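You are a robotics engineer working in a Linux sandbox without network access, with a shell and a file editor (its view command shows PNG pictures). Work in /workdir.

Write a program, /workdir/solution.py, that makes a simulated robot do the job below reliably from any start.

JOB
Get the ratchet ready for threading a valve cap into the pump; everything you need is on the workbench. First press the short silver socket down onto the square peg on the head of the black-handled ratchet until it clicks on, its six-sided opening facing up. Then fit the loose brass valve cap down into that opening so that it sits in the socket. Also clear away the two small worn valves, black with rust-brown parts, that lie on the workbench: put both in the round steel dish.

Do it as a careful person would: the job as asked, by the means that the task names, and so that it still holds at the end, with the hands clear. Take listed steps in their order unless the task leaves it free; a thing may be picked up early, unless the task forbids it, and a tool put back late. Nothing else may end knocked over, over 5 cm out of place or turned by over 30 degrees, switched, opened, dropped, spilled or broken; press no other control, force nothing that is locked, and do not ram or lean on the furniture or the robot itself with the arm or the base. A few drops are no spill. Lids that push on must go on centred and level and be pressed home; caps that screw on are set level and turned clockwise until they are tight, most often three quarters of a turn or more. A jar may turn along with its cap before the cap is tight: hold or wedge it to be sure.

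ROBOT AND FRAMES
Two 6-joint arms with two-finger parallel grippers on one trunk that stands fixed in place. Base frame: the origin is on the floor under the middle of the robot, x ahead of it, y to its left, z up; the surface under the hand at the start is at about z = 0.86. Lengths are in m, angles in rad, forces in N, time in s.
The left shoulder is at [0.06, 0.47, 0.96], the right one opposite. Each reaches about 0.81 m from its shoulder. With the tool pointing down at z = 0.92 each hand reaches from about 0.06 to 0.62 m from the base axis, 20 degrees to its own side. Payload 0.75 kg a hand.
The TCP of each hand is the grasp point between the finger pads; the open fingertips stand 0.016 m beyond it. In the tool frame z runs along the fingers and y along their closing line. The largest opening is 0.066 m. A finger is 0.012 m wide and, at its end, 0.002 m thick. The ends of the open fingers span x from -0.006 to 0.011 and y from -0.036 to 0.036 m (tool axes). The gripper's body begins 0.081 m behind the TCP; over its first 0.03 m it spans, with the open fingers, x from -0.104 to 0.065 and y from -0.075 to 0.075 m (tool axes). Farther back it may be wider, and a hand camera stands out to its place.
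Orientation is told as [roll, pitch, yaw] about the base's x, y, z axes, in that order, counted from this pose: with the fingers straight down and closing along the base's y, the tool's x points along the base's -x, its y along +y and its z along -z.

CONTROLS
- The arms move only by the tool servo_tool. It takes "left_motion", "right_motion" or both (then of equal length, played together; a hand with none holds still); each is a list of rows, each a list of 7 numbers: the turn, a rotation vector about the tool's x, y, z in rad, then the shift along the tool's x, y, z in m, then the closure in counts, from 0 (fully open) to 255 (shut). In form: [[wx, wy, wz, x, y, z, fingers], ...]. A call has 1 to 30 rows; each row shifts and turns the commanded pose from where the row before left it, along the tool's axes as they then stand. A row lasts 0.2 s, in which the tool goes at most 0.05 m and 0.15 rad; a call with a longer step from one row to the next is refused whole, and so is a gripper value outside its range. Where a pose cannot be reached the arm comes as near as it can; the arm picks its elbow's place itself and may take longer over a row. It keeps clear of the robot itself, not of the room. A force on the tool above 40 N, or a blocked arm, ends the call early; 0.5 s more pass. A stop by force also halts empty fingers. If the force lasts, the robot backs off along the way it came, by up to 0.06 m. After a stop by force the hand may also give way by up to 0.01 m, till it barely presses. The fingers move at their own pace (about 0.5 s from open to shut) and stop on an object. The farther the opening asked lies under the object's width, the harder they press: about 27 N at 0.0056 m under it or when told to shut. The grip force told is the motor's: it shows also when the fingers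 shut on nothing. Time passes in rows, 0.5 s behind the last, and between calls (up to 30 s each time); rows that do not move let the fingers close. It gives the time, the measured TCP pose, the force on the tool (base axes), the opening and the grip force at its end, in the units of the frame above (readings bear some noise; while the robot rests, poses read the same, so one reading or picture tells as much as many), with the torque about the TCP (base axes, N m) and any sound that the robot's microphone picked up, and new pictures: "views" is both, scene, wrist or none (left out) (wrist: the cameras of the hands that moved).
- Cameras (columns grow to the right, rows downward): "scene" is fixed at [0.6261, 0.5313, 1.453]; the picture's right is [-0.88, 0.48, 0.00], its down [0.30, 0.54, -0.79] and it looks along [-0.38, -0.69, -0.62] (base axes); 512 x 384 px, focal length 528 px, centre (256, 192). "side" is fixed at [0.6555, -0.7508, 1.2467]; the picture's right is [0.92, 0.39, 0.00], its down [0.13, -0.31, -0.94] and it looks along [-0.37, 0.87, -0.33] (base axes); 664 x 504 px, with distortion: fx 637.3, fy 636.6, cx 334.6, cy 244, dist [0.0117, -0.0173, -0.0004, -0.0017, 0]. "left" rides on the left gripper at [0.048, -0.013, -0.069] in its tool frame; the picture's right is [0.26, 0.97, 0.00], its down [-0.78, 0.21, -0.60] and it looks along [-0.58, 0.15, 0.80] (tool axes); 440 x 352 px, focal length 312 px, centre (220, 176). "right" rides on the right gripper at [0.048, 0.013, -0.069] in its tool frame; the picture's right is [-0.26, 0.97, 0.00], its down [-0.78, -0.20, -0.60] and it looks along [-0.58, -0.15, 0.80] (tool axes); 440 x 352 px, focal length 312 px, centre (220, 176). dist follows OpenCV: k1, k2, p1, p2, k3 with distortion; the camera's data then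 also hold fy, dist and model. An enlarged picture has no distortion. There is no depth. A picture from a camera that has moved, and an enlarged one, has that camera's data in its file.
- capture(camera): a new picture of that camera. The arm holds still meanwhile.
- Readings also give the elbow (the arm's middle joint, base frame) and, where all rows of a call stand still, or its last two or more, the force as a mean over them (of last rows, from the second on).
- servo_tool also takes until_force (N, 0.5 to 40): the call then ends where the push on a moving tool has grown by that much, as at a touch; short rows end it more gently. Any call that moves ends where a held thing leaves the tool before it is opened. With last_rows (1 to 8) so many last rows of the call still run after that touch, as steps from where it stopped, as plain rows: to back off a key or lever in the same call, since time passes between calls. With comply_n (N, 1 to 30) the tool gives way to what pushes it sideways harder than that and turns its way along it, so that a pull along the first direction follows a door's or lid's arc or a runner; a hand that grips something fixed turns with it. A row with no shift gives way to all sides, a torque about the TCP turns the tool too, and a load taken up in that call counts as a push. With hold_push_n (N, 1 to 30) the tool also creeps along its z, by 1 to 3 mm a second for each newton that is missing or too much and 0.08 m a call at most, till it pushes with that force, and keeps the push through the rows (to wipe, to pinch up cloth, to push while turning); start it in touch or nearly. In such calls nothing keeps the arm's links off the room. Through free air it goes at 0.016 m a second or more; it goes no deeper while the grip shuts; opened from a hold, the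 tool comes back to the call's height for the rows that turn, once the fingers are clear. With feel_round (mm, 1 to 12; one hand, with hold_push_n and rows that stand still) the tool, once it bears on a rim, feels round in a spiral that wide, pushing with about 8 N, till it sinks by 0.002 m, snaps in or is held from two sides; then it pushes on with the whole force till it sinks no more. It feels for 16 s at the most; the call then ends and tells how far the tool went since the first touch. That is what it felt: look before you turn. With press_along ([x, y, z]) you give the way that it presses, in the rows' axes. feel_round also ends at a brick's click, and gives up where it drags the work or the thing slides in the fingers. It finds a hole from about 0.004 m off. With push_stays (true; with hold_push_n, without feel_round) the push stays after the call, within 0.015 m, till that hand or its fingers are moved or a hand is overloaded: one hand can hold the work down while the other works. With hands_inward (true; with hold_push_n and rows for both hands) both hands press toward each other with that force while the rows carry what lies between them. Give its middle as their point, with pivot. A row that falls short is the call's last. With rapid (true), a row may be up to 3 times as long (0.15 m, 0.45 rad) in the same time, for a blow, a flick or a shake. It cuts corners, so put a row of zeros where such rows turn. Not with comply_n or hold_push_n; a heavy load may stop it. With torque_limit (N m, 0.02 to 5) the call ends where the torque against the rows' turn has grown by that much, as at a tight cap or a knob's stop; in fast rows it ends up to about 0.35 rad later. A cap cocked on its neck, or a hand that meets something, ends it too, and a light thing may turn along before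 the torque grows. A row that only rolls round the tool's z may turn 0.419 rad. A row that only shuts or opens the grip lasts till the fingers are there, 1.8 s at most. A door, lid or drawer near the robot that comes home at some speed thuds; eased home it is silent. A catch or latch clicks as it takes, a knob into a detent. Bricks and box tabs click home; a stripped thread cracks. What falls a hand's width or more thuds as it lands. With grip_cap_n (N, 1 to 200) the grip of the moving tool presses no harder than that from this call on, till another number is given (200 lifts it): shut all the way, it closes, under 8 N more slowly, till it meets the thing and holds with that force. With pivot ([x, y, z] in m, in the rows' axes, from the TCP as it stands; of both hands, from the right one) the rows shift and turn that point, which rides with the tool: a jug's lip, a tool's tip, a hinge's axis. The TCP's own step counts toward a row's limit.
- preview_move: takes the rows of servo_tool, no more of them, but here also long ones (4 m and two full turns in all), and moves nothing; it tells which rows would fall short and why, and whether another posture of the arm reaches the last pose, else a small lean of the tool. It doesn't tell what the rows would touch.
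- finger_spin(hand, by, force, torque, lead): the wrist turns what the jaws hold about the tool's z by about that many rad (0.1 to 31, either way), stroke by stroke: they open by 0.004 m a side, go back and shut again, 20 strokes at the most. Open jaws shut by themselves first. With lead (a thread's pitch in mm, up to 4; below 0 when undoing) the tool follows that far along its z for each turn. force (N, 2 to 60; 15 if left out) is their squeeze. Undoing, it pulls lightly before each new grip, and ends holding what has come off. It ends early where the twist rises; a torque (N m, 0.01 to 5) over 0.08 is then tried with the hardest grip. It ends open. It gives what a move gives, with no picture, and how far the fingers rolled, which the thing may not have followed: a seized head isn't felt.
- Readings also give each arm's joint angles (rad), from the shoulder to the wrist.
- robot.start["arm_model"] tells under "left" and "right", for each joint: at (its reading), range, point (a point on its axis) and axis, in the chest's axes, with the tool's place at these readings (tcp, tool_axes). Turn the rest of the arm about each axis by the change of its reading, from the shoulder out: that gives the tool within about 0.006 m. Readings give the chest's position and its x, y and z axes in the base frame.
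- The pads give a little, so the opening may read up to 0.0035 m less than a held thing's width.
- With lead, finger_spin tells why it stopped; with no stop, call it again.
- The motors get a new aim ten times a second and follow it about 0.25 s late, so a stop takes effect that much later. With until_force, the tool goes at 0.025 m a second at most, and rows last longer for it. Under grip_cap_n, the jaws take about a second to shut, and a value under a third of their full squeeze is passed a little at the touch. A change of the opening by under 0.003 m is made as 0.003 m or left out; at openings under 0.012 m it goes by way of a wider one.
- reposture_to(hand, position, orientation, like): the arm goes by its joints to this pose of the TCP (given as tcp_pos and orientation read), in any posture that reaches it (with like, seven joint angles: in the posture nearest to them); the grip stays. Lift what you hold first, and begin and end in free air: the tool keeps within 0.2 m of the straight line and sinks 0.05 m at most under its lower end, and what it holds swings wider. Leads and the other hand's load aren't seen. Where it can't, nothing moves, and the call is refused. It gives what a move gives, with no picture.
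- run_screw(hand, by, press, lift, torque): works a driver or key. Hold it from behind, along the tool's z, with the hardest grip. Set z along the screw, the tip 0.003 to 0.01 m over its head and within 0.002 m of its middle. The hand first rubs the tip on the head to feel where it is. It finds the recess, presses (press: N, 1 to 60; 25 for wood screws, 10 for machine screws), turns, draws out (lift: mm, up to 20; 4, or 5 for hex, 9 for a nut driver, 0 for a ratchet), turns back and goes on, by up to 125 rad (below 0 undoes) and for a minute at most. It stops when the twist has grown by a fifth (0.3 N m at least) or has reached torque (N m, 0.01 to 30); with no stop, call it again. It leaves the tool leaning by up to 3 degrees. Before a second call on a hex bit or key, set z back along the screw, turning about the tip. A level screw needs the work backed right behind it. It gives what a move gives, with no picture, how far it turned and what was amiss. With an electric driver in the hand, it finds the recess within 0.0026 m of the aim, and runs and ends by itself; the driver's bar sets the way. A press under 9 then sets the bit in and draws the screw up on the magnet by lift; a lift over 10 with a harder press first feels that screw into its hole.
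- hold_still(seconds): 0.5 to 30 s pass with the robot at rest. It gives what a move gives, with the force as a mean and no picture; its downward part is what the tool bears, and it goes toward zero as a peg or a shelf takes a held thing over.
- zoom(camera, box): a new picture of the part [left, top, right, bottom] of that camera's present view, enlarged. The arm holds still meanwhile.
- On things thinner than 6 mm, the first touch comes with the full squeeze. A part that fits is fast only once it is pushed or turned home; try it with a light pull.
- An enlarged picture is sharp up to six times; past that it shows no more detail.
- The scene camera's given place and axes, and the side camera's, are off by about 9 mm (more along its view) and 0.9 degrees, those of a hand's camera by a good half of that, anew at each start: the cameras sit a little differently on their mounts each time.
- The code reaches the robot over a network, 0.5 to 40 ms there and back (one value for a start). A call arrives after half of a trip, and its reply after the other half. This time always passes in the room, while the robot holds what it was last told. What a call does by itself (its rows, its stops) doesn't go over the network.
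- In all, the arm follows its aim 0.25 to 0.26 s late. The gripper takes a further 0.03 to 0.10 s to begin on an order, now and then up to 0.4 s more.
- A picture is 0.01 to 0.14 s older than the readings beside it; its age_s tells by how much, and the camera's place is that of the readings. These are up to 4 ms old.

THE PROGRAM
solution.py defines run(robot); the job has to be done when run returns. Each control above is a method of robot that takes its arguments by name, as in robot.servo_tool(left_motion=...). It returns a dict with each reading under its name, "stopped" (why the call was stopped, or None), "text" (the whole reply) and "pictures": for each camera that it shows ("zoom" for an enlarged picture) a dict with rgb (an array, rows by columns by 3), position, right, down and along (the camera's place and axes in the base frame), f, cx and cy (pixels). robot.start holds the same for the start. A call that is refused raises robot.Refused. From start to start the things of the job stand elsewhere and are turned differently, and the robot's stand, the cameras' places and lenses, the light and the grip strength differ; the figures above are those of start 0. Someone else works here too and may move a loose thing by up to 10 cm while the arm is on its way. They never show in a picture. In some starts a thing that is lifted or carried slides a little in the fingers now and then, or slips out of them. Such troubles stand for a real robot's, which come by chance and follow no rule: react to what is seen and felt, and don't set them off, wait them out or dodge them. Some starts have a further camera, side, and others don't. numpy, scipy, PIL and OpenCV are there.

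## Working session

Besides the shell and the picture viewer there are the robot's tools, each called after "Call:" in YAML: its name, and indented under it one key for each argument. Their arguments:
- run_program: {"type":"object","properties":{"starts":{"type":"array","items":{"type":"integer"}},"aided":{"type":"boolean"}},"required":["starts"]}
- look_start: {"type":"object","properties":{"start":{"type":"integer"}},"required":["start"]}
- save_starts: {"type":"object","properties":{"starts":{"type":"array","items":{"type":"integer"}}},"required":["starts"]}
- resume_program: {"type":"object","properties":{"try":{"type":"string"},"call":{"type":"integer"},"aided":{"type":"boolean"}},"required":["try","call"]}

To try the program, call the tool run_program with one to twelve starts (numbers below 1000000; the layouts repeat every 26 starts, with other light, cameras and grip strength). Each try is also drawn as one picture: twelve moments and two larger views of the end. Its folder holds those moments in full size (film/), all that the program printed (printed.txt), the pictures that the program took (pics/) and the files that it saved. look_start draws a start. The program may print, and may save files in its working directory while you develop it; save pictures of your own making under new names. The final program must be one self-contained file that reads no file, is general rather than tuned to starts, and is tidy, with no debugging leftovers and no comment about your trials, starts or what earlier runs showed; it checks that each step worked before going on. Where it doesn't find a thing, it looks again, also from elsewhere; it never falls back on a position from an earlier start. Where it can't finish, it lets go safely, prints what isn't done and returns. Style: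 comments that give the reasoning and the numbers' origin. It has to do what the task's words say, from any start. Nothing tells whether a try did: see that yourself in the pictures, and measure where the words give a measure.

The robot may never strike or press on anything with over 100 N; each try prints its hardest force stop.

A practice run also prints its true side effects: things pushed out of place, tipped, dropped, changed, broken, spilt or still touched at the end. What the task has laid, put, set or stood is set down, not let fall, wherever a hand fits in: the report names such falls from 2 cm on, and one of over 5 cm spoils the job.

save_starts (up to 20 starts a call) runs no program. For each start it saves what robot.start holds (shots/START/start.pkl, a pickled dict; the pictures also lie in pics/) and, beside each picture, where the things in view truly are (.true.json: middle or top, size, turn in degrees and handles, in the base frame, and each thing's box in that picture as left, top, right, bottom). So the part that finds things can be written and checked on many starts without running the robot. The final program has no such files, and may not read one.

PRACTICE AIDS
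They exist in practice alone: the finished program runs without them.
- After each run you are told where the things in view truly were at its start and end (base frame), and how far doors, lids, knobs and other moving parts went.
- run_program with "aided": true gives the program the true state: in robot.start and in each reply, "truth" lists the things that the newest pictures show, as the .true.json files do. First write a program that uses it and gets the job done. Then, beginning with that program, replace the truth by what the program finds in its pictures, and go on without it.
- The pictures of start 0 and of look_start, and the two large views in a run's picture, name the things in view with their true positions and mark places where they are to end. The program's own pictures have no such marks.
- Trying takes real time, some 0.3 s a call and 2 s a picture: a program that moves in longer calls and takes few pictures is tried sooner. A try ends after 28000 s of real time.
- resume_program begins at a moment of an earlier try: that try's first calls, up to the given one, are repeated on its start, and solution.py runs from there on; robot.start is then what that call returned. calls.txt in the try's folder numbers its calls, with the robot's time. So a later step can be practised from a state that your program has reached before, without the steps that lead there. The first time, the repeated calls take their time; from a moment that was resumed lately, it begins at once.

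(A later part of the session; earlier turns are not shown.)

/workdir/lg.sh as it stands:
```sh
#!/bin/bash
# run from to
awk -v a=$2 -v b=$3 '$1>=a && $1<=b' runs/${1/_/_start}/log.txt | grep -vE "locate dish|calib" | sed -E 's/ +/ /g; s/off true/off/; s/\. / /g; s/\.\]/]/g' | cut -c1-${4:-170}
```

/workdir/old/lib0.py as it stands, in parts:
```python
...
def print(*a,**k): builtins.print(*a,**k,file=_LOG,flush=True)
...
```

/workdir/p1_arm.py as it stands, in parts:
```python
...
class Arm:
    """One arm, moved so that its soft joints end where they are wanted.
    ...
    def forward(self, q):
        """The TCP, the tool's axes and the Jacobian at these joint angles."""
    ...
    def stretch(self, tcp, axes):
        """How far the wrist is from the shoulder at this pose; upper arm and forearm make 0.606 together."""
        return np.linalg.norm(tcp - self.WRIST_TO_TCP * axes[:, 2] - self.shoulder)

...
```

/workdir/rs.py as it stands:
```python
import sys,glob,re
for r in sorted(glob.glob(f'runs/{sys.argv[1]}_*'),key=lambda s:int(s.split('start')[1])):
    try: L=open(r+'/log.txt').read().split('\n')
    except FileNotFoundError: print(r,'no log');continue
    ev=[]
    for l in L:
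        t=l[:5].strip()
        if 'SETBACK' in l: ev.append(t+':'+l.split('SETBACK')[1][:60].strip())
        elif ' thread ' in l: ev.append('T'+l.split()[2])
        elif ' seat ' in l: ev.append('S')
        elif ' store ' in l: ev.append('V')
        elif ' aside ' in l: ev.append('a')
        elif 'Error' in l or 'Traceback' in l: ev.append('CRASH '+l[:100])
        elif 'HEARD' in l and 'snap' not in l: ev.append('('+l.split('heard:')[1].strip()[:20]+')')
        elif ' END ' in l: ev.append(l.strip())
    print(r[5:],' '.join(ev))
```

Call:
run_program:
  starts: [14,24,25,10,21,23,2,28]
  aided: true

```text
start 14: the program ran to its end; ended at 261 s after 247 calls; force stops 0; side effects: none; picture: runs/046_start14/film.png
truly, at the start (base frame, m): ratchet wrench drive middle [0.36, -0.058, 0.887], turned to -0.0 degrees (shut 0.0, open 360.0); brass valve cap middle [0.406, 0.122, 0.873], turned -155.0 degrees; wrench socket middle [0.464, 0.228, 0.876], turned 162.0 degrees; worn valve middle [0.423, 0.002, 0.869], turned -144.0 degrees; steel parts dish middle [0.38, -0.317, 0.881], turned -41.0 degrees; worn valve middle [0.312, -0.059, 0.869], turned -55.0 degrees; ratchet wrench reversing dial middle [0.36, -0.058, 0.863], turned to -0.0 degrees (shut 0.0, open 40.0); ratchet wrench middle [0.36, 0.053, 0.874], turned -90.0 degrees; coupler sleeve middle [0.618, 0.118, 1.209], slid to -0.0 (shut 0.0, open 0.005); wheel middle [0.593, -0.184, 0.962], turned to -0.0 degrees (shut 0.0, open 360.0); flat screwdriver middle [0.552, 0.368, 0.87], turned 1.0 degrees; off button middle [0.616, -0.212, 1.194], slid to -0.0 (shut 0.0, open 0.004); on button middle [0.616, -0.212, 1.214], slid to -0.0 (shut 0.0, open 0.004); torque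 setting grip middle [0.448, 0.459, 0.874], turned to 0.0 degrees (shut 0.0, open 300.0); pressure knob middle [0.689, 0.118, 1.279], turned to 0.0 degrees (shut 0.0, open 330.0); brass blanking plug middle [0.685, -0.017, 1.208], turned 0.0 degrees
truly, at the end (base frame, m): ratchet wrench drive middle [0.361, -0.058, 0.887], turned to 2.3 degrees (shut 0.0, open 360.0); brass valve cap middle [0.361, -0.059, 0.909], turned -51.0 degrees; wrench socket middle [0.361, -0.058, 0.898], turned -171.0 degrees; worn valve middle [0.367, -0.329, 0.883], turned -137.0 degrees; steel parts dish middle [0.38, -0.317, 0.881], turned -41.0 degrees; worn valve middle [0.402, -0.31, 0.883], turned -85.0 degrees; ratchet wrench middle [0.36, 0.053, 0.874], turned -90.0 degrees; torque setting grip middle [0.448, 0.459, 0.874], turned to 0.0 degrees (shut 0.0, open 300.0); flat screwdriver middle [0.552, 0.368, 0.87], turned 1.0 degrees; off button middle [0.616, -0.212, 1.194], slid to -0.0 (shut 0.0, open 0.004); on button middle [0.616, -0.212, 1.214], slid to -0.0 (shut 0.0, open 0.004); ratchet wrench reversing dial middle [0.361, -0.058, 0.863], turned to -0.0 degrees (shut 0.0, open 40.0); wheel middle [0.593, -0.184, 0.962], turned to -0.0 degrees (shut 0.0, open 360.0); long-nose pliers middle [0.453, 0.537, 0.866], turned 8.0 degrees; coupler sleeve middle [0.618, 0.118, 1.209], slid to -0.0 (shut 0.0, open 0.005); pliers handle middle [0.428, 0.57, 0.866], turned to 16.0 degrees (shut 0.0, open 24.0)
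truly, parts that move: ratchet wrench drive turns from 0 (shut) to 360 (open) degrees: -0 at the start, -0 to 2.3 on the way, 2.3 at the end; ratchet wrench reversing dial turns from 0 (shut) to 40 (open) degrees: -0 at the start, -0 to -0 on the way, -0 at the end; coupler sleeve slides from 0 (shut) to 5 (open) mm: -0 at the start, -0 to -0 on the way, -0 at the end; wheel turns from 0 (shut) to 360 (open) degrees: -0 at the start, -0 to -0 on the way, -0 at the end; off button slides from 0 (shut) to 4 (open) mm: -0 at the start, -0 to -0 on the way, -0 at the end; on button slides from 0 (shut) to 4 (open) mm: -0 at the start, -0 to -0 on the way, -0 at the end; torque setting grip turns from 0 (shut) to 300 (open) degrees: 0 at the start, 0 to 0 on the way, 0 at the end; pressure knob turns from 0 (shut) to 330 (open) degrees: 0 at the start, 0 to 0 on the way, 0 at the end
Done: the socket has clicked on, the cap sits in it, and both valves are in the dish.

start 24: the program ran to its end; ended at 330 s after 315 calls; force stops 0; side effects: none; picture: runs/046_start24/film.png
truly, at the start (base frame, m): ratchet wrench drive middle [0.31, -0.008, 0.887], turned to -0.0 degrees (shut 0.0, open 360.0); brass valve cap middle [0.418, 0.093, 0.873], turned -50.0 degrees; wrench socket middle [0.428, 0.183, 0.876], turned 0.0 degrees; worn valve middle [0.37, 0.028, 0.869], turned -122.0 degrees; steel parts dish middle [0.421, -0.208, 0.881], turned -76.0 degrees; worn valve middle [0.474, 0.028, 0.869], turned 38.0 degrees; ratchet wrench reversing dial middle [0.31, -0.008, 0.863], turned to -0.0 degrees (shut 0.0, open 40.0); ratchet wrench middle [0.31, 0.103, 0.874], turned -90.0 degrees; coupler sleeve middle [0.568, 0.168, 1.209], slid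 to -0.0 (shut 0.0, open 0.005); wheel middle [0.543, -0.134, 0.962], turned to -0.0 degrees (shut 0.0, open 360.0); off button middle [0.566, -0.162, 1.194], slid to -0.0 (shut 0.0, open 0.004); on button middle [0.566, -0.162, 1.214], slid to -0.0 (shut 0.0, open 0.004); relief valve middle [0.63, 0.011, 1.144], turned 0.0 degrees; flat screwdriver middle [0.502, 0.418, 0.87], turned 1.0 degrees; pressure knob middle [0.639, 0.168, 1.279], turned to 0.0 degrees (shut 0.0, open 330.0); brass blanking plug middle [0.635, 0.033, 1.208], turned 0.0 degrees
truly, at the end (base frame, m): ratchet wrench drive middle [0.315, -0.01, 0.887], turned to -0.1 degrees (shut 0.0, open 360.0); brass valve cap middle [0.315, -0.011, 0.909], turned -56.0 degrees; wrench socket middle [0.315, -0.01, 0.898], turned 7.0 degrees; worn valve middle [0.431, -0.178, 0.883], turned -84.0 degrees; steel parts dish middle [0.421, -0.208, 0.881], turned -76.0 degrees; worn valve middle [0.405, -0.223, 0.883], turned 0.0 degrees; ratchet wrench middle [0.312, 0.101, 0.874], turned -89.0 degrees; off button middle [0.566, -0.162, 1.194], slid to -0.0 (shut 0.0, open 0.004); on button middle [0.566, -0.162, 1.214], slid to -0.0 (shut 0.0, open 0.004); coupler sleeve middle [0.568, 0.168, 1.209], slid to -0.0 (shut 0.0, open 0.005); flat screwdriver middle [0.502, 0.418, 0.87], turned 1.0 degrees; wheel middle [0.543, -0.134, 0.962], turned to -0.0 degrees (shut 0.0, open 360.0); torque setting grip middle [0.398, 0.509, 0.874], turned to 0.0 degrees (shut 0.0, open 300.0); warning tag middle [0.639, -0.305, 1.099], turned to -0.0 degrees (shut 0.0, open 80.0); ratchet wrench reversing dial middle [0.315, -0.01, 0.863], turned to 0.7 degrees (shut 0.0, open 40.0); long-nose pliers middle [0.403,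 0.587, 0.866], turned 8.0 degrees
truly, parts that move: ratchet wrench drive turns from 0 (shut) to 360 (open) degrees: -0 at the start, -0.1 to 0.7 on the way, -0.1 at the end; ratchet wrench reversing dial turns from 0 (shut) to 40 (open) degrees: -0 at the start, -0 to 1.1 on the way, 0.7 at the end; coupler sleeve slides from 0 (shut) to 5 (open) mm: -0 at the start, -0 to -0 on the way, -0 at the end; wheel turns from 0 (shut) to 360 (open) degrees: -0 at the start, -0 to -0 on the way, -0 at the end; off button slides from 0 (shut) to 4 (open) mm: -0 at the start, -0 to -0 on the way, -0 at the end; on button slides from 0 (shut) to 4 (open) mm: -0 at the start, -0 to -0 on the way, -0 at the end; pressure knob turns from 0 (shut) to 330 (open) degrees: 0 at the start, 0 to 0 on the way, 0 at the end; warning tag turns from 0 (shut) to 80 (open) degrees: -0 at the start, -0 to -0 on the way, -0 at the end
Done: the socket has clicked on, the cap sits in it, and both valves are in the dish.

start 25: the program ran to its end; ended at 509 s after 454 calls; force stops 0; side effects: none; picture: runs/046_start25/film.png
truly, at the start (base frame, m): ratchet wrench drive middle [0.31, 0.042, 0.887], turned to -0.0 degrees (shut 0.0, open 360.0); brass valve cap middle [0.261, 0.199, 0.873], turned 66.0 degrees; wrench socket middle [0.397, 0.317, 0.876], turned -3.0 degrees; worn valve middle [0.454, 0.096, 0.869], turned 119.0 degrees; steel parts dish middle [0.35, -0.109, 0.881], turned -43.0 degrees; worn valve middle [0.48, -0.045, 0.869], turned -164.0 degrees; ratchet wrench middle [0.31, 0.153, 0.874], turned -90.0 degrees; coupler sleeve middle [0.568, 0.218, 1.209], slid to -0.0 (shut 0.0, open 0.005); wheel middle [0.543, -0.084, 0.962],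 turned to -0.0 degrees (shut 0.0, open 360.0); off button middle [0.566, -0.112, 1.194], slid to -0.0 (shut 0.0, open 0.004); on button middle [0.566, -0.112, 1.214], slid to -0.0 (shut 0.0, open 0.004); flat screwdriver middle [0.502, 0.468, 0.87], turned 1.0 degrees; torque setting grip middle [0.398, 0.559, 0.874], turned to 0.0 degrees (shut 0.0, open 300.0); pressure washer middle [0.725, 0.021, 1.315], turned -90.0 degrees; torque wrench middle [0.575, 0.55, 0.874], turned -3.0 degrees
truly, at the end (base frame, m): ratchet wrench drive middle [0.307, 0.038, 0.887], turned to 0.8 degrees (shut 0.0, open 360.0); brass valve cap middle [0.306, 0.037, 0.91], turned 9.0 degrees; wrench socket middle [0.307, 0.038, 0.898], turned 10.0 degrees; worn valve middle [0.383, -0.11, 0.883], turned 116.0 degrees; steel parts dish middle [0.35, -0.108, 0.881], turned -45.0 degrees; worn valve middle [0.337, -0.083, 0.883], turned 178.0 degrees; ratchet wrench middle [0.308, 0.149, 0.874], turned -91.0 degrees; coupler sleeve middle [0.568, 0.218, 1.209], slid to -0.0 (shut 0.0, open 0.005); off button middle [0.566, -0.112, 1.194], slid to -0.0 (shut 0.0, open 0.004); on button middle [0.566, -0.112, 1.214], slid to -0.0 (shut 0.0, open 0.004); flat screwdriver middle [0.502, 0.468, 0.87], turned 1.0 degrees; wheel middle [0.543, -0.084, 0.962], turned to -0.0 degrees (shut 0.0, open 360.0); torque setting grip middle [0.398, 0.559, 0.874], turned to 0.0 degrees (shut 0.0, open 300.0); long-nose pliers middle [0.403, 0.637, 0.866], turned 8.0 degrees
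truly, parts that move: ratchet wrench drive turns from 0 (shut) to 360 (open) degrees: -0 at the start, -0.2 to 0.9 on the way, 0.8 at the end; coupler sleeve slides from 0 (shut) to 5 (open) mm: -0 at the start, -0 to -0 on the way, -0 at the end; wheel turns from 0 (shut) to 360 (open) degrees: -0 at the start, -0 to -0 on the way, -0 at the end; off button slides from 0 (shut) to 4 (open) mm: -0 at the start, -0 to -0 on the way, -0 at the end; on button slides from 0 (shut) to 4 (open) mm: -0 at the start, -0 to -0 on the way, -0 at the end; torque setting grip turns from 0 (shut) to 300 (open) degrees: 0 at the start, 0 to 0 on the way, 0 at the end; ratchet wrench reversing dial turns from 0 (shut) to 40 (open) degrees: -0 at the start, -0 to 0.1 on the way, 0.1 at the end; pliers handle turns from 0 (shut) to 24 (open) degrees: 16 at the start, 16 to 16 on the way, 16 at the end
Looking again: the valve is not where it was.
Looking again: the valve is not where it was.
Looking again: the valve is not where it was.
Done: the socket has clicked on, the cap sits in it, and both valves are in the dish.

start 10: the program ran to its end; ended at 382 s after 348 calls; force stops 1, the hardest at 40 N; side effects: none; picture: runs/046_start10/film.png
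truly, at the start (base frame, m): ratchet wrench drive middle [0.36, -0.008, 0.887], turned to -0.0 degrees (shut 0.0, open 360.0); brass valve cap middle [0.462, 0.153, 0.873], turned -117.0 degrees; wrench socket middle [0.465, 0.257, 0.876], turned -17.0 degrees; worn valve middle [0.404, -0.031, 0.869], turned 98.0 degrees; steel parts dish middle [0.349, -0.284, 0.881], turned 73.0 degrees; worn valve middle [0.467, 0.111, 0.869], turned 93.0 degrees; ratchet wrench middle [0.36, 0.103, 0.874], turned -90.0 degrees; wheel middle [0.593, -0.134, 0.962], turned to -0.0 degrees (shut 0.0, open 360.0); off button middle [0.616, -0.162, 1.194], slid to -0.0 (shut 0.0, open 0.004); on button middle [0.616, -0.162, 1.214], slid to -0.0 (shut 0.0, open 0.004); coupler sleeve middle [0.618, 0.168, 1.209], slid to -0.0 (shut 0.0, open 0.005); relief valve middle [0.68, 0.011, 1.144], turned 0.0 degrees; flat screwdriver middle [0.552, 0.418, 0.87], turned 1.0 degrees; brass blanking plug middle [0.685, 0.033, 1.208], turned 0.0 degrees
truly, at the end (base frame, m): ratchet wrench drive middle [0.361, -0.007, 0.887], turned to 1.4 degrees (shut 0.0, open 360.0); brass valve cap middle [0.36, -0.008, 0.91], turned -142.0 degrees; wrench socket middle [0.361, -0.007, 0.898], turned -82.0 degrees; worn valve middle [0.367, -0.263, 0.883], turned 5.0 degrees; steel parts dish middle [0.349, -0.284, 0.881], turned 73.0 degrees; worn valve middle [0.329, -0.282, 0.883], turned 22.0 degrees; ratchet wrench middle [0.36, 0.104, 0.874], turned -90.0 degrees; flat screwdriver middle [0.552, 0.418, 0.87], turned 1.0 degrees; coupler sleeve middle [0.618, 0.168, 1.209], slid to -0.0 (shut 0.0, open 0.005); off button middle [0.616, -0.162, 1.194], slid to -0.0 (shut 0.0, open 0.004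); on button middle [0.616, -0.162, 1.214], slid to -0.0 (shut 0.0, open 0.004); wheel middle [0.593, -0.134, 0.962], turned to -0.0 degrees (shut 0.0, open 360.0); long-nose pliers middle [0.453, 0.587, 0.866], turned 8.0 degrees; warning tag middle [0.689, -0.305, 1.099], turned to -0.0 degrees (shut 0.0, open 80.0); pliers handle middle [0.428, 0.62, 0.866], turned to 16.0 degrees (shut 0.0, open 24.0)
truly, parts that move: ratchet wrench drive turns from 0 (shut) to 360 (open) degrees: -0 at the start, -0.2 to 1.4 on the way, 1.4 at the end; wheel turns from 0 (shut) to 360 (open) degrees: -0 at the start, -0 to -0 on the way, -0 at the end; off button slides from 0 (shut) to 4 (open) mm: -0 at the start, -0 to -0 on the way, -0 at the end; on button slides from 0 (shut) to 4 (open) mm: -0 at the start, -0 to -0 on the way, -0 at the end; coupler sleeve slides from 0 (shut) to 5 (open) mm: -0 at the start, -0 to -0 on the way, -0 at the end; warning tag turns from 0 (shut) to 80 (open) degrees: -0 at the start, -0 to -0 on the way, -0 at the end; pressure knob turns from 0 (shut) to 330 (open) degrees: 0 at the start, 0 to 0 on the way, 0 at the end; torque setting grip turns from 0 (shut) to 300 (open) degrees: 0 at the start, 0 to 0 on the way, 0 at the end
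Looking again: the valve is not where it was.
Looking again: stopped in row 13 (left hand): the force on the tool passed its limit at 40 N (the readings are from after the stop); the commanded pose is now the measured one.
Done: the socket has clicked on, the cap sits in it, and both valves are in the dish.

start 21: the program ran to its end; ended at 460 s after 394 calls; force stops 0; side effects: none; picture: runs/046_start21/film.png
truly, at the start (base frame, m): ratchet wrench drive middle [0.36, 0.042, 0.887], turned to -0.0 degrees (shut 0.0, open 360.0); brass valve cap middle [0.493, 0.053, 0.873], turned 128.0 degrees; wrench socket middle [0.493, 0.191, 0.876], turned 174.0 degrees; worn valve middle [0.44, 0.01, 0.869], turned -163.0 degrees; steel parts dish middle [0.447, -0.213, 0.881], turned 129.0 degrees; worn valve middle [0.403, 0.198, 0.869], turned -106.0 degrees; ratchet wrench middle [0.36, 0.153, 0.874], turned -90.0 degrees; ratchet wrench reversing dial middle [0.36, 0.042, 0.863], turned to -0.0 degrees (shut 0.0, open 40.0); coupler sleeve middle [0.618, 0.218, 1.209], slid to -0.0 (shut 0.0, open 0.005); wheel middle [0.593, -0.084, 0.962], turned to -0.0 degrees (shut 0.0, open 360.0); off button middle [0.616, -0.112, 1.194], slid to -0.0 (shut 0.0, open 0.004); on button middle [0.616, -0.112, 1.214], slid to -0.0 (shut 0.0, open 0.004); relief valve middle [0.68, 0.061, 1.144], turned 0.0 degrees; brass blanking plug middle [0.685, 0.083, 1.208], turned 0.0 degrees; flat screwdriver middle [0.552, 0.467, 0.87], turned 1.0 degrees; pressure knob middle [0.689, 0.218, 1.279], turned to 0.0 degrees (shut 0.0, open 330.0)
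truly, at the end (base frame, m): ratchet wrench drive middle [0.362, 0.041, 0.887], turned to 0.7 degrees (shut 0.0, open 360.0); brass valve cap middle [0.361, 0.039, 0.91], turned 118.0 degrees; wrench socket middle [0.362, 0.041, 0.898], turned -172.0 degrees; worn valve middle [0.441, -0.225, 0.883], turned 83.0 degrees; steel parts dish middle [0.447, -0.213, 0.881], turned 130.0 degrees; worn valve middle [0.496, -0.207, 0.882], turned 20.0 degrees; ratchet wrench middle [0.361, 0.152, 0.874], turned -89.0 degrees; coupler sleeve middle [0.618, 0.218, 1.209], slid to -0.0 (shut 0.0, open 0.005); ratchet wrench reversing dial middle [0.362, 0.041, 0.863], turned to 0.1 degrees (shut 0.0, open 40.0); flat screwdriver middle [0.552, 0.467, 0.87], turned 1.0 degrees; off button middle [0.616, -0.112, 1.194], slid to -0.0 (shut 0.0, open 0.004); on button middle [0.616, -0.112, 1.214], slid to -0.0 (shut 0.0, open 0.004); torque setting grip middle [0.449, 0.559, 0.874], turned to 0.0 degrees (shut 0.0, open 300.0); warning tag middle [0.689, -0.256, 1.099], turned to -0.0 degrees (shut 0.0, open 80.0); wheel middle [0.593, -0.084, 0.962], turned to -0.0 degrees (shut 0.0, open 360.0)
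truly, parts that move: ratchet wrench drive turns from 0 (shut) to 360 (open) degrees: -0 at the start, -0 to 0.7 on the way, 0.7 at the end; ratchet wrench reversing dial turns from 0 (shut) to 40 (open) degrees: -0 at the start, -0 to 0.1 on the way, 0.1 at the end; coupler sleeve slides from 0 (shut) to 5 (open) mm: -0 at the start, -0 to -0 on the way, -0 at the end; wheel turns from 0 (shut) to 360 (open) degrees: -0 at the start, -0 to -0 on the way, -0 at the end; off button slides from 0 (shut) to 4 (open) mm: -0 at the start, -0 to -0 on the way, -0 at the end; on button slides from 0 (shut) to 4 (open) mm: -0 at the start, -0 to -0 on the way, -0 at the end; pressure knob turns from 0 (shut) to 330 (open) degrees: 0 at the start, 0 to 0 on the way, 0 at the end; warning tag turns from 0 (shut) to 80 (open) degrees: -0 at the start, -0 to -0 on the way, -0 at the end
Looking again: the dish is not where it was.
Looking again: the dish is not where it was.
Looking again: stopped in row 2 (right hand): the held thing left the tool; the commanded pose is now the measured one.
Looking again: the dish is not where it was.
Looking again: the dish is not where it was.
Done: the socket has clicked on, the cap sits in it, and both valves are in the dish.

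start 23: the program ran to its end; ended at 245 s after 246 calls; force stops 0; side effects: none; picture: runs/046_start23/film.png
truly, at the start (base frame, m): ratchet wrench drive middle [0.31, 0.042, 0.887], turned to -0.0 degrees (shut 0.0, open 360.0); brass valve cap middle [0.408, 0.141, 0.873], turned 46.0 degrees; wrench socket middle [0.45, 0.259, 0.876], turned 136.0 degrees; worn valve middle [0.416, -0.054, 0.869], turned -34.0 degrees; steel parts dish middle [0.33, -0.217, 0.881], turned 140.0 degrees; worn valve middle [0.427, 0.055, 0.869], turned -44.0 degrees; ratchet wrench middle [0.31, 0.153, 0.874], turned -90.0 degrees; ratchet wrench reversing dial middle [0.31, 0.042, 0.863], turned to -0.0 degrees (shut 0.0, open 40.0); coupler sleeve middle [0.568, 0.218, 1.209], slid to -0.0 (shut 0.0, open 0.005); wheel middle [0.543, -0.084, 0.962], turned to -0.0 degrees (shut 0.0, open 360.0); off button middle [0.566, -0.112, 1.194], slid to -0.0 (shut 0.0, open 0.004); on button middle [0.566, -0.112, 1.214], slid to -0.0 (shut 0.0, open 0.004); brass blanking plug middle [0.635, 0.083, 1.208], turned 0.0 degrees; pressure knob middle [0.639, 0.218, 1.279], turned to 0.0 degrees (shut 0.0, open 330.0); flat screwdriver middle [0.502, 0.468, 0.87], turned 1.0 degrees; warning tag middle [0.639, -0.255, 1.099], turned to -0.0 degrees (shut 0.0, open 80.0)
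truly, at the end (base frame, m): ratchet wrench drive middle [0.312, 0.042, 0.887], turned to -0.1 degrees (shut 0.0, open 360.0); brass valve cap middle [0.312, 0.041, 0.909], turned 36.0 degrees; wrench socket middle [0.312, 0.042, 0.898], turned 96.0 degrees; worn valve middle [0.343, -0.188, 0.883], turned -23.0 degrees; steel parts dish middle [0.33, -0.217, 0.881], turned 140.0 degrees; worn valve middle [0.317, -0.228, 0.883], turned -43.0 degrees; ratchet wrench middle [0.311, 0.153, 0.874], turned -89.0 degrees; coupler sleeve middle [0.568, 0.218, 1.209], slid to -0.0 (shut 0.0, open 0.005); off button middle [0.566, -0.112, 1.194], slid to -0.0 (shut 0.0, open 0.004); on button middle [0.566, -0.112, 1.214], slid to -0.0 (shut 0.0, open 0.004); flat screwdriver middle [0.502, 0.468, 0.87], turned 1.0 degrees; warning tag middle [0.639, -0.255, 1.099], turned to -0.0 degrees (shut 0.0, open 80.0); ratchet wrench reversing dial middle [0.312, 0.042, 0.863], turned to 0.1 degrees (shut 0.0, open 40.0); wheel middle [0.543, -0.084, 0.962], turned to -0.0 degrees (shut 0.0, open 360.0); torque setting grip middle [0.398, 0.559, 0.874], turned to 0.0 degrees (shut 0.0, open 300.0); pressure knob middle [0.639, 0.218, 1.279], turned to 0.0 degrees (shut 0.0, open 330.0)
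truly, parts that move: ratchet wrench drive turns from 0 (shut) to 360 (open) degrees: -0 at the start, -0.1 to 0.1 on the way, -0.1 at the end; ratchet wrench reversing dial turns from 0 (shut) to 40 (open) degrees: -0 at the start, -0 to 0.1 on the way, 0.1 at the end; coupler sleeve slides from 0 (shut) to 5 (open) mm: -0 at the start, -0 to -0 on the way, -0 at the end; wheel turns from 0 (shut) to 360 (open) degrees: -0 at the start, -0 to -0 on the way, -0 at the end; off button slides from 0 (shut) to 4 (open) mm: -0 at the start, -0 to -0 on the way, -0 at the end; on button slides from 0 (shut) to 4 (open) mm: -0 at the start, -0 to -0 on the way, -0 at the end; pressure knob turns from 0 (shut) to 330 (open) degrees: 0 at the start, 0 to 0 on the way, 0 at the end; warning tag turns from 0 (shut) to 80 (open) degrees: -0 at the start, -0 to -0 on the way, -0 at the end
Done: the socket has clicked on, the cap sits in it, and both valves are in the dish.

start 2: the program ran to its end; ended at 299 s after 300 calls; force stops 0; side effects: none; picture: runs/046_start2/film.png
truly, at the start (base frame, m): ratchet wrench drive middle [0.31, -0.008, 0.887], turned to -0.0 degrees (shut 0.0, open 360.0); brass valve cap middle [0.401, 0.074, 0.873], turned 63.0 degrees; wrench socket middle [0.46, 0.225, 0.876], turned -172.0 degrees; worn valve middle [0.343, -0.071, 0.869], turned 104.0 degrees; steel parts dish middle [0.436, -0.203, 0.881], turned -138.0 degrees; worn valve middle [0.39, 0.117, 0.869], turned -7.0 degrees; ratchet wrench middle [0.31, 0.103, 0.874], turned -90.0 degrees; wheel middle [0.543, -0.134, 0.962], turned to -0.0 degrees (shut 0.0, open 360.0); off button middle [0.566, -0.162, 1.194], slid to -0.0 (shut 0.0, open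 0.004); on button middle [0.566, -0.162, 1.214], slid to -0.0 (shut 0.0, open 0.004); coupler sleeve middle [0.568, 0.168, 1.209], slid to -0.0 (shut 0.0, open 0.005); relief valve middle [0.63, 0.011, 1.144], turned 0.0 degrees; brass blanking plug middle [0.635, 0.033, 1.208], turned 0.0 degrees; flat screwdriver middle [0.502, 0.418, 0.87], turned 1.0 degrees; pressure knob middle [0.639, 0.168, 1.279], turned to 0.0 degrees (shut 0.0, open 330.0); warning tag middle [0.639, -0.305, 1.099], turned to -0.0 degrees (shut 0.0, open 80.0)
truly, at the end (base frame, m): ratchet wrench drive middle [0.318, -0.006, 0.887], turned to 14.3 degrees (shut 0.0, open 360.0); brass valve cap middle [0.317, -0.008, 0.91], turned 79.0 degrees; wrench socket middle [0.318, -0.006, 0.898], turned -158.0 degrees; worn valve middle [0.424, -0.181, 0.883], turned 82.0 degrees; steel parts dish middle [0.436, -0.203, 0.881], turned -138.0 degrees; worn valve middle [0.423, -0.223, 0.883], turned -48.0 degrees; ratchet wrench middle [0.314, 0.105, 0.874], turned -88.0 degrees; off button middle [0.566, -0.162, 1.194], slid to -0.0 (shut 0.0, open 0.004); coupler sleeve middle [0.568, 0.168, 1.209], slid to -0.0 (shut 0.0, open 0.005); on button middle [0.566, -0.162, 1.214], slid to -0.0 (shut 0.0, open 0.004); wheel middle [0.543, -0.134, 0.962], turned to -0.0 degrees (shut 0.0, open 360.0); warning tag middle [0.639, -0.305, 1.099], turned to -0.0 degrees (shut 0.0, open 80.0); pressure knob middle [0.639, 0.168, 1.279], turned to 0.0 degrees (shut 0.0, open 330.0)
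truly, parts that move: ratchet wrench drive turns from 0 (shut) to 360 (open) degrees: -0 at the start, -0 to 14.7 on the way, 14.3 at the end; wheel turns from 0 (shut) to 360 (open) degrees: -0 at the start, -0 to -0 on the way, -0 at the end; off button slides from 0 (shut) to 4 (open) mm: -0 at the start, -0 to -0 on the way, -0 at the end; on button slides from 0 (shut) to 4 (open) mm: -0 at the start, -0 to -0 on the way, -0 at the end; coupler sleeve slides from 0 (shut) to 5 (open) mm: -0 at the start, -0 to -0 on the way, -0 at the end; pressure knob turns from 0 (shut) to 330 (open) degrees: 0 at the start, 0 to 0 on the way, 0 at the end; warning tag turns from 0 (shut) to 80 (open) degrees: -0 at the start, -0 to -0 on the way, -0 at the end; torque setting grip turns from 0 (shut) to 300 (open) degrees: 0 at the start, 0 to 0 on the way, 0 at the end
Done: the socket has clicked on, the cap sits in it, and both valves are in the dish.

start 28: the program ran to its end; ended at 299 s after 288 calls; force stops 0; side effects: none; picture: runs/046_start28/film.png
truly, at the start (base frame, m): ratchet wrench drive middle [0.31, -0.008, 0.887], turned to -0.0 degrees (shut 0.0, open 360.0); brass valve cap middle [0.401, 0.074, 0.873], turned 63.0 degrees; wrench socket middle [0.46, 0.225, 0.876], turned -172.0 degrees; worn valve middle [0.343, -0.071, 0.869], turned 104.0 degrees; steel parts dish middle [0.436, -0.203, 0.881], turned -138.0 degrees; worn valve middle [0.39, 0.117, 0.869], turned -7.0 degrees; ratchet wrench reversing dial middle [0.31, -0.008, 0.863], turned to -0.0 degrees (shut 0.0, open 40.0); ratchet wrench middle [0.31, 0.103, 0.874], turned -90.0 degrees; coupler sleeve middle [0.568, 0.168, 1.209], slid to -0.0 (shut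 0.0, open 0.005); wheel middle [0.543, -0.134, 0.962], turned to -0.0 degrees (shut 0.0, open 360.0); off button middle [0.566, -0.162, 1.194], slid to -0.0 (shut 0.0, open 0.004); on button middle [0.566, -0.162, 1.214], slid to -0.0 (shut 0.0, open 0.004); pressure knob middle [0.639, 0.168, 1.279], turned to 0.0 degrees (shut 0.0, open 330.0); brass blanking plug middle [0.635, 0.033, 1.208], turned 0.0 degrees; flat screwdriver middle [0.502, 0.418, 0.87], turned 1.0 degrees; warning tag middle [0.639, -0.305, 1.099], turned to -0.0 degrees (shut 0.0, open 80.0)
truly, at the end (base frame, m): ratchet wrench drive middle [0.311, -0.009, 0.887], turned to 11.6 degrees (shut 0.0, open 360.0); brass valve cap middle [0.31, -0.011, 0.91], turned 66.0 degrees; wrench socket middle [0.311, -0.009, 0.898], turned -162.0 degrees; worn valve middle [0.419, -0.225, 0.883], turned 96.0 degrees; steel parts dish middle [0.436, -0.203, 0.881], turned -138.0 degrees; worn valve middle [0.446, -0.186, 0.883], turned -82.0 degrees; ratchet wrench middle [0.311, 0.102, 0.874], turned -90.0 degrees; off button middle [0.566, -0.162, 1.194], slid to -0.0 (shut 0.0, open 0.004); on button middle [0.566, -0.162, 1.214], slid to -0.0 (shut 0.0, open 0.004); coupler sleeve middle [0.568, 0.168, 1.209], slid to -0.0 (shut 0.0, open 0.005); wheel middle [0.543, -0.134, 0.962], turned to -0.0 degrees (shut 0.0, open 360.0); warning tag middle [0.639, -0.305, 1.099], turned to -0.0 degrees (shut 0.0, open 80.0); ratchet wrench reversing dial middle [0.311, -0.009, 0.863], turned to 0.0 degrees (shut 0.0, open 40.0); pressure knob middle [0.639, 0.168, 1.279], turned to 0.0 degrees (shut 0.0, open 330.0)
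truly, parts that move: ratchet wrench drive turns from 0 (shut) to 360 (open) degrees: -0 at the start, -0 to 11.6 on the way, 11.6 at the end; ratchet wrench reversing dial turns from 0 (shut) to 40 (open) degrees: -0 at the start, -0 to 0.4 on the way, 0 at the end; coupler sleeve slides from 0 (shut) to 5 (open) mm: -0 at the start, -0 to -0 on the way, -0 at the end; wheel turns from 0 (shut) to 360 (open) degrees: -0 at the start, -0 to -0 on the way, -0 at the end; off button slides from 0 (shut) to 4 (open) mm: -0 at the start, -0 to -0 on the way, -0 at the end; on button slides from 0 (shut) to 4 (open) mm: -0 at the start, -0 to -0 on the way, -0 at the end; pressure knob turns from 0 (shut) to 330 (open) degrees: 0 at the start, 0 to 0 on the way, 0 at the end; warning tag turns from 0 (shut) to 80 (open) degrees: -0 at the start, -0 to -0 on the way, -0 at the end
Done: the socket has clicked on, the cap sits in it, and both valves are in the dish.
```

```bash
cd /workdir && python3 rs.py 046; ./lg.sh 046_10 200 300 150 | grep -vE "vantage|notice|press" | cut -c1-150
```

```text
046_start2 T0 S V a V 299 END cpu 22
046_start10 T0 S 175:the valve is not where it was V a 285:stopped in row 13 (left hand): the force on the tool passed a V 382 END cpu 29
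046_start14 T0 S V V 261 END cpu 19
046_start21 T0 S 177:the dish is not where it was 209:the dish is not where it was V a V 353:stopped in row 2 (right hand): the held thing left the tool 390:the dish is not where it was 421:the dish is not where it was 460 END cpu 33
046_start23 T0 S V V 245 END cpu 23
046_start24 T0 T1 S V a V 330 END cpu 24
046_start25 T0 S V a 282:the valve is not where it was 334:the valve is not where it was 387:the valve is not where it was a V 508 END cpu 37
046_start28 T0 S V a V 299 END cpu 21
 206 survey ratchet(361,-20,0 t0 y90 s0.40) dish(367,-278,4 t4 y-1 s0.85) valve(408,-51,0 t0 y0 s1.00) valve(468,95,0 t0 y0 s1.00) valve(466,99,0 t0 y
 206 inspect [ 366.9 -278.1 863.8] [right yaw 30 lean 3 cost 0.2]
 210 stored
 210 inspect [407.9 -51.1 860 ] [left yaw -75 lean 17 cost 0.3]
 218 #69 identify valve(404,-39,7 t2 y28 s0.71) d [-0.9 1 7.4] | off [ 0 -8 7] tilt 0
 218 #70 locate valve(404,-39,8 t3 y28 s0.76) d [-0.1 0.2 0.7] | off [-0 -8 8] tilt 0
 218 fetch valve(404,-39,8 t3 y28 s0.76) direct [right yaw -240 lean 15 cost 3.8] detour [right yaw -255 lean 30 cost 7.8]
 232 #71 locate valve(406,-30,-1 t3 y29 s0.65) d [ 2.2 8.8 -8.8] | off [ 2 1 -1] tilt 0
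 232 #72 locate valve(405,-27,-5 t3 y28 s0.70) d [-1 3.9 -4.4] | off [ 1 5 -5] tilt 0
 234 #73 locate valve(405,-26,-4 t2 y28 s0.71) d [-0.6 0.3 1 ] | off [ 0 5 -4] tilt 0
 234 #74 locate valve(405,-27,-3 t3 y28 s0.74) d [ 0.4 -0.8 1.5] | off [ 1 4 -3] tilt 0
 238 #75 locate valve(403,-26,-3 t3 y29 s0.70) d [-2.4 1.1 -0.7] | off [-2 5 -3] tilt 0
 241 opening 0.0153
 242 store [right yaw 30 lean 15 cost 0.2] valve(375,-264,14 t2 y-61 s0.70)
 242 move [85.2, 91.1, 118.2]
 257 inspect [ 362.2 -285.9 861.1] [right yaw 30 lean 3 cost 0.2]
 263 stored valve(378,-265,15 t0 y0 s0.00)
 263 inspect [467.7 95.2 860 ] [left yaw -45 lean 17 cost 0.0]
 268 #79 identify valve(471,103,4 t1 y25 s0.64) d [1.1 0.2 4.3] | off [ 4 -8 4] tilt 0
 268 #80 locate valve(469,103,6 t1 y25 s0.63) d [-1.2 0.8 1.6] | off [ 2 -7 6] tilt 0
 268 fetch valve(469,103,6 t1 y25 s0.63) direct [right yaw 60 lean 43 cost 15.8] detour [left yaw -45 lean 15 cost 4.1]
 274 #81 locate valve(469,103,4 t2 y24 s0.63) d [-0.5 -0 -2 ] | off [ 2 -7 4] tilt 0
 274 #82 locate valve(469,103,5 t2 y24 s0.63) d [-0.4 0.1 0.8] | off [ 1 -7 5] tilt 0
 278 #83 locate valve(468,104,4 t3 y25 s0.63) d [-0.3 1 -0.9] | off [ 1 -6 4] tilt 0
 279 opening 0.0147
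 281 aside [left yaw -60 lean 22 cost 4.6] valve(311,-101,1 t10 y10 s0.63)
 281 move [113.1, 77.3, 99.4]
 285 SETBACK stopped in row 13 (left hand): the force on the tool passed its limit at 40 N (the readings are from after the stop); the commanded pose 
 286 aside [left yaw -60 lean 15 cost 2.2] valve(310,-80,0 t3 y10 s0.63)
 286 move [79.1, 119.0]
```

```bash
cd /workdir && ./lg.sh 046_10 286 345 150 | grep -vE "vantage|notice|press" | cut -c1-190 | head -20; ls runs/046_start10/film; awk '$2>276 && $2<292' runs/046_start10/calls.txt; ./lg.sh 046_10 160 200 | cut -c1-150
```

```text
 286 aside [left yaw -60 lean 15 cost 2.2] valve(310,-80,0 t3 y10 s0.63)
 286 move [79.1, 119.0]
 325 survey ratchet(362,-19,0 t0 y90 s0.57) dish(367,-285,4 t1 y-2 s0.76) valve(314,-93,0 t0 y0 s1.00) valve(316,-85,0 t0 y0 s1.00) valve(327,-83,0 t0
 325 inspect [ 367 -285.1 864.1] [right yaw 30 lean 3 cost 0.2]
 330 stored valve(377,-265,16 t0 y0 s0.00)
 330 inspect [314.1 -92.7 860 ] [right yaw 60 lean 17 cost 0.0]
 334 #92 identify valve(312,-74,6 t1 y-1 s0.66) d [ 0.4 -1.5 5.6] | off [-1 0 6] tilt 0
 334 #93 locate valve(312,-74,5 t2 y-1 s0.67) d [ 0.4 0.2 -0.3] | off [-1 0 5] tilt 0
 334 fetch valve(312,-74,5 t2 y-1 s0.67) direct [right yaw 60 lean 5 cost 2.5] detour [right yaw 60 lean 15 cost 4.2]
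 341 #94 locate valve(318,-68,-3 t3 y0 s0.62) d [ 5.4 6.2 -8.2] | off [ 4 7 -3] tilt 0
 341 #95 locate valve(318,-68,-3 t3 y0 s0.66) d [-0.1 -0 0 ] | off [ 4 7 -3] tilt 0
 343 #96 locate valve(318,-68,-4 t3 y-2 s0.59) d [-0.2 0 -0.6] | off [ 4 6 -4] tilt 0
 343 #97 locate valve(318,-68,-4 t3 y-0 s0.61) d [-0 -0 -0.1] | off [ 4 6 -4] tilt 0
00_0s.png
01_24s.png
02_50s.png
03_67s.png
04_89s.png
05_112s.png
06_142s.png
07_180s.png
08_224s.png
09_263s.png
10_325s.png
11_382s.png
257 277.4 s servo_tool
258 278.4 s hold_still
259 278.4 s zoom
260 279.4 s servo_tool
261 280.8 s servo_tool
262 282.1 s servo_tool
263 285.0 s servo_tool
264 285.8 s servo_tool
265 286.8 s servo_tool
266 288.6 s servo_tool
267 289.7 s servo_tool
268 290.7 s servo_tool
269 291.8 s servo_tool
 163 stored
 163 inspect [407.1 -48.4 860 ] [right yaw 45 lean 17 cost 0.0]
 167 notice valve(406,-26,0 t0 y0 s1.00) cap(455,105,0 t0 y0 s0.28)
 167 #57 identify valve(401,-29,8 t1 y15 s0.64) d [-4.6 -3 7.8] | off [-3 2 8] tilt 0
 167 #58 locate valve(401,-30,8 t1 y14 s0.65) d [-0.2 -0.6 0.6] | off [-3 1 8] tilt 0
 167 fetch valve(401,-30,8 t1 y14 s0.65) direct [right yaw -15 lean 15 cost 2.7] detour [right yaw -15 lean 5 cost 6.4]
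 175 #59 locate valve(408,-25,2 t1 y12 s0.51) d [ 7.4 4.9 -6.5] | off [4 6 2] tilt 0
 175 #60 locate valve(408,-25,2 t1 y12 s0.49) d [-0.5 0.1 0.6] | off [4 6 2] tilt 0
 175 SETBACK the valve is not where it was
```

```bash
cd /workdir && cat > x_show.py <<'EOF'

def log(*a): pass
def run(robot):
    s=robot.start;a=Arm(robot,'left')
    print(s['stopped'],a.tcp,a.force,a.q.round(2),round(a.stretch(a.tcp,a.axes),3),s['left_elbow'])
    print(np.linalg.svd(a.forward(a.q)[2])[1].round(3))
    for c in ('scene','left'):
        cv2.imwrite(c+'_x.png',robot.capture(camera=c)['pictures'][c]['rgb'][...,::-1])
EOF
cat p0_head.py p1_arm.py x_show.py > solution.py
```

```text
(no output)
```

Call:
resume_program:
  try: "046_start10"
  call: 263

```text
start 10: the program ran to its end; ended at 285 s after 2 calls; force stops 1, the hardest at 40 N; side effects: worn valve is still touched; picture: runs/047_start10/film.png
truly, at the start (base frame, m): ratchet wrench drive middle [0.36, -0.008, 0.887], turned to -0.0 degrees (shut 0.0, open 360.0); brass valve cap middle [0.462, 0.153, 0.873], turned -117.0 degrees; wrench socket middle [0.465, 0.257, 0.876], turned -17.0 degrees; worn valve middle [0.404, -0.031, 0.869], turned 98.0 degrees; steel parts dish middle [0.349, -0.284, 0.881], turned 73.0 degrees; worn valve middle [0.467, 0.111, 0.869], turned 93.0 degrees; ratchet wrench middle [0.36, 0.103, 0.874], turned -90.0 degrees; wheel middle [0.593, -0.134, 0.962], turned to -0.0 degrees (shut 0.0, open 360.0); off button middle [0.616, -0.162, 1.194], slid to -0.0 (shut 0.0, open 0.004); on button middle [0.616, -0.162, 1.214], slid to -0.0 (shut 0.0, open 0.004); coupler sleeve middle [0.618, 0.168, 1.209], slid to -0.0 (shut 0.0, open 0.005); relief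 valve middle [0.68, 0.011, 1.144], turned 0.0 degrees; flat screwdriver middle [0.552, 0.418, 0.87], turned 1.0 degrees; brass blanking plug middle [0.685, 0.033, 1.208], turned 0.0 degrees
truly, at the end (base frame, m): ratchet wrench drive middle [0.361, -0.007, 0.887], turned to 1.4 degrees (shut 0.0, open 360.0); brass valve cap middle [0.36, -0.008, 0.91], turned -142.0 degrees; wrench socket middle [0.361, -0.007, 0.898], turned -82.0 degrees; worn valve middle [0.367, -0.263, 0.883], turned 5.0 degrees; steel parts dish middle [0.349, -0.284, 0.881], turned 73.0 degrees; worn valve middle [0.399, -0.057, 0.918], turned 74.0 degrees; ratchet wrench middle [0.36, 0.104, 0.874], turned -90.0 degrees; wheel middle [0.593, -0.134, 0.962], turned to -0.0 degrees (shut 0.0, open 360.0); off button middle [0.616, -0.162, 1.194], slid to -0.0 (shut 0.0, open 0.004); relief valve middle [0.68, 0.011, 1.144], turned 0.0 degrees; on button middle [0.616, -0.162, 1.214], slid to -0.0 (shut 0.0, open 0.004); brass blanking plug middle [0.685, 0.033, 1.208], turned 0.0 degrees; warning tag middle [0.689, -0.305, 1.099], turned to -0.0 degrees (shut 0.0, open 80.0); coupler sleeve middle [0.618, 0.168, 1.209], slid to -0.0 (shut 0.0, open 0.005)
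truly, parts that move: ratchet wrench drive turns from 0 (shut) to 360 (open) degrees: -0 at the start, -0.2 to 1.4 on the way, 1.4 at the end; wheel turns from 0 (shut) to 360 (open) degrees: -0 at the start, -0 to -0 on the way, -0 at the end; off button slides from 0 (shut) to 4 (open) mm: -0 at the start, -0 to -0 on the way, -0 at the end; on button slides from 0 (shut) to 4 (open) mm: -0 at the start, -0 to -0 on the way, -0 at the end; coupler sleeve slides from 0 (shut) to 5 (open) mm: -0 at the start, -0 to -0 on the way, -0 at the end; warning tag turns from 0 (shut) to 80 (open) degrees: -0 at the start, -0 to -0 on the way, -0 at the end; pressure knob turns from 0 (shut) to 330 (open) degrees: 0 at the start, 0 to 0 on the way, 0 at the end; torque wrench drive turns from 0 (shut) to 360 (open) degrees: 0 at the start, 0 to 0 on the way, 0 at the end
stopped in row 13 (left hand): the force on the tool passed its limit at 40 N (the readings are from after the stop); the commanded pose is now the measured one [ 0.3946 -0.0617  0.9346] [-16.4  28.9  -5.9] [ 1.02  0.83  0.72 -0.03  1.25  0.06] 0.585 [0.1979, 0.247, 1.117]
[1.855 1.473 1.071 0.396 0.338 0.063]
```

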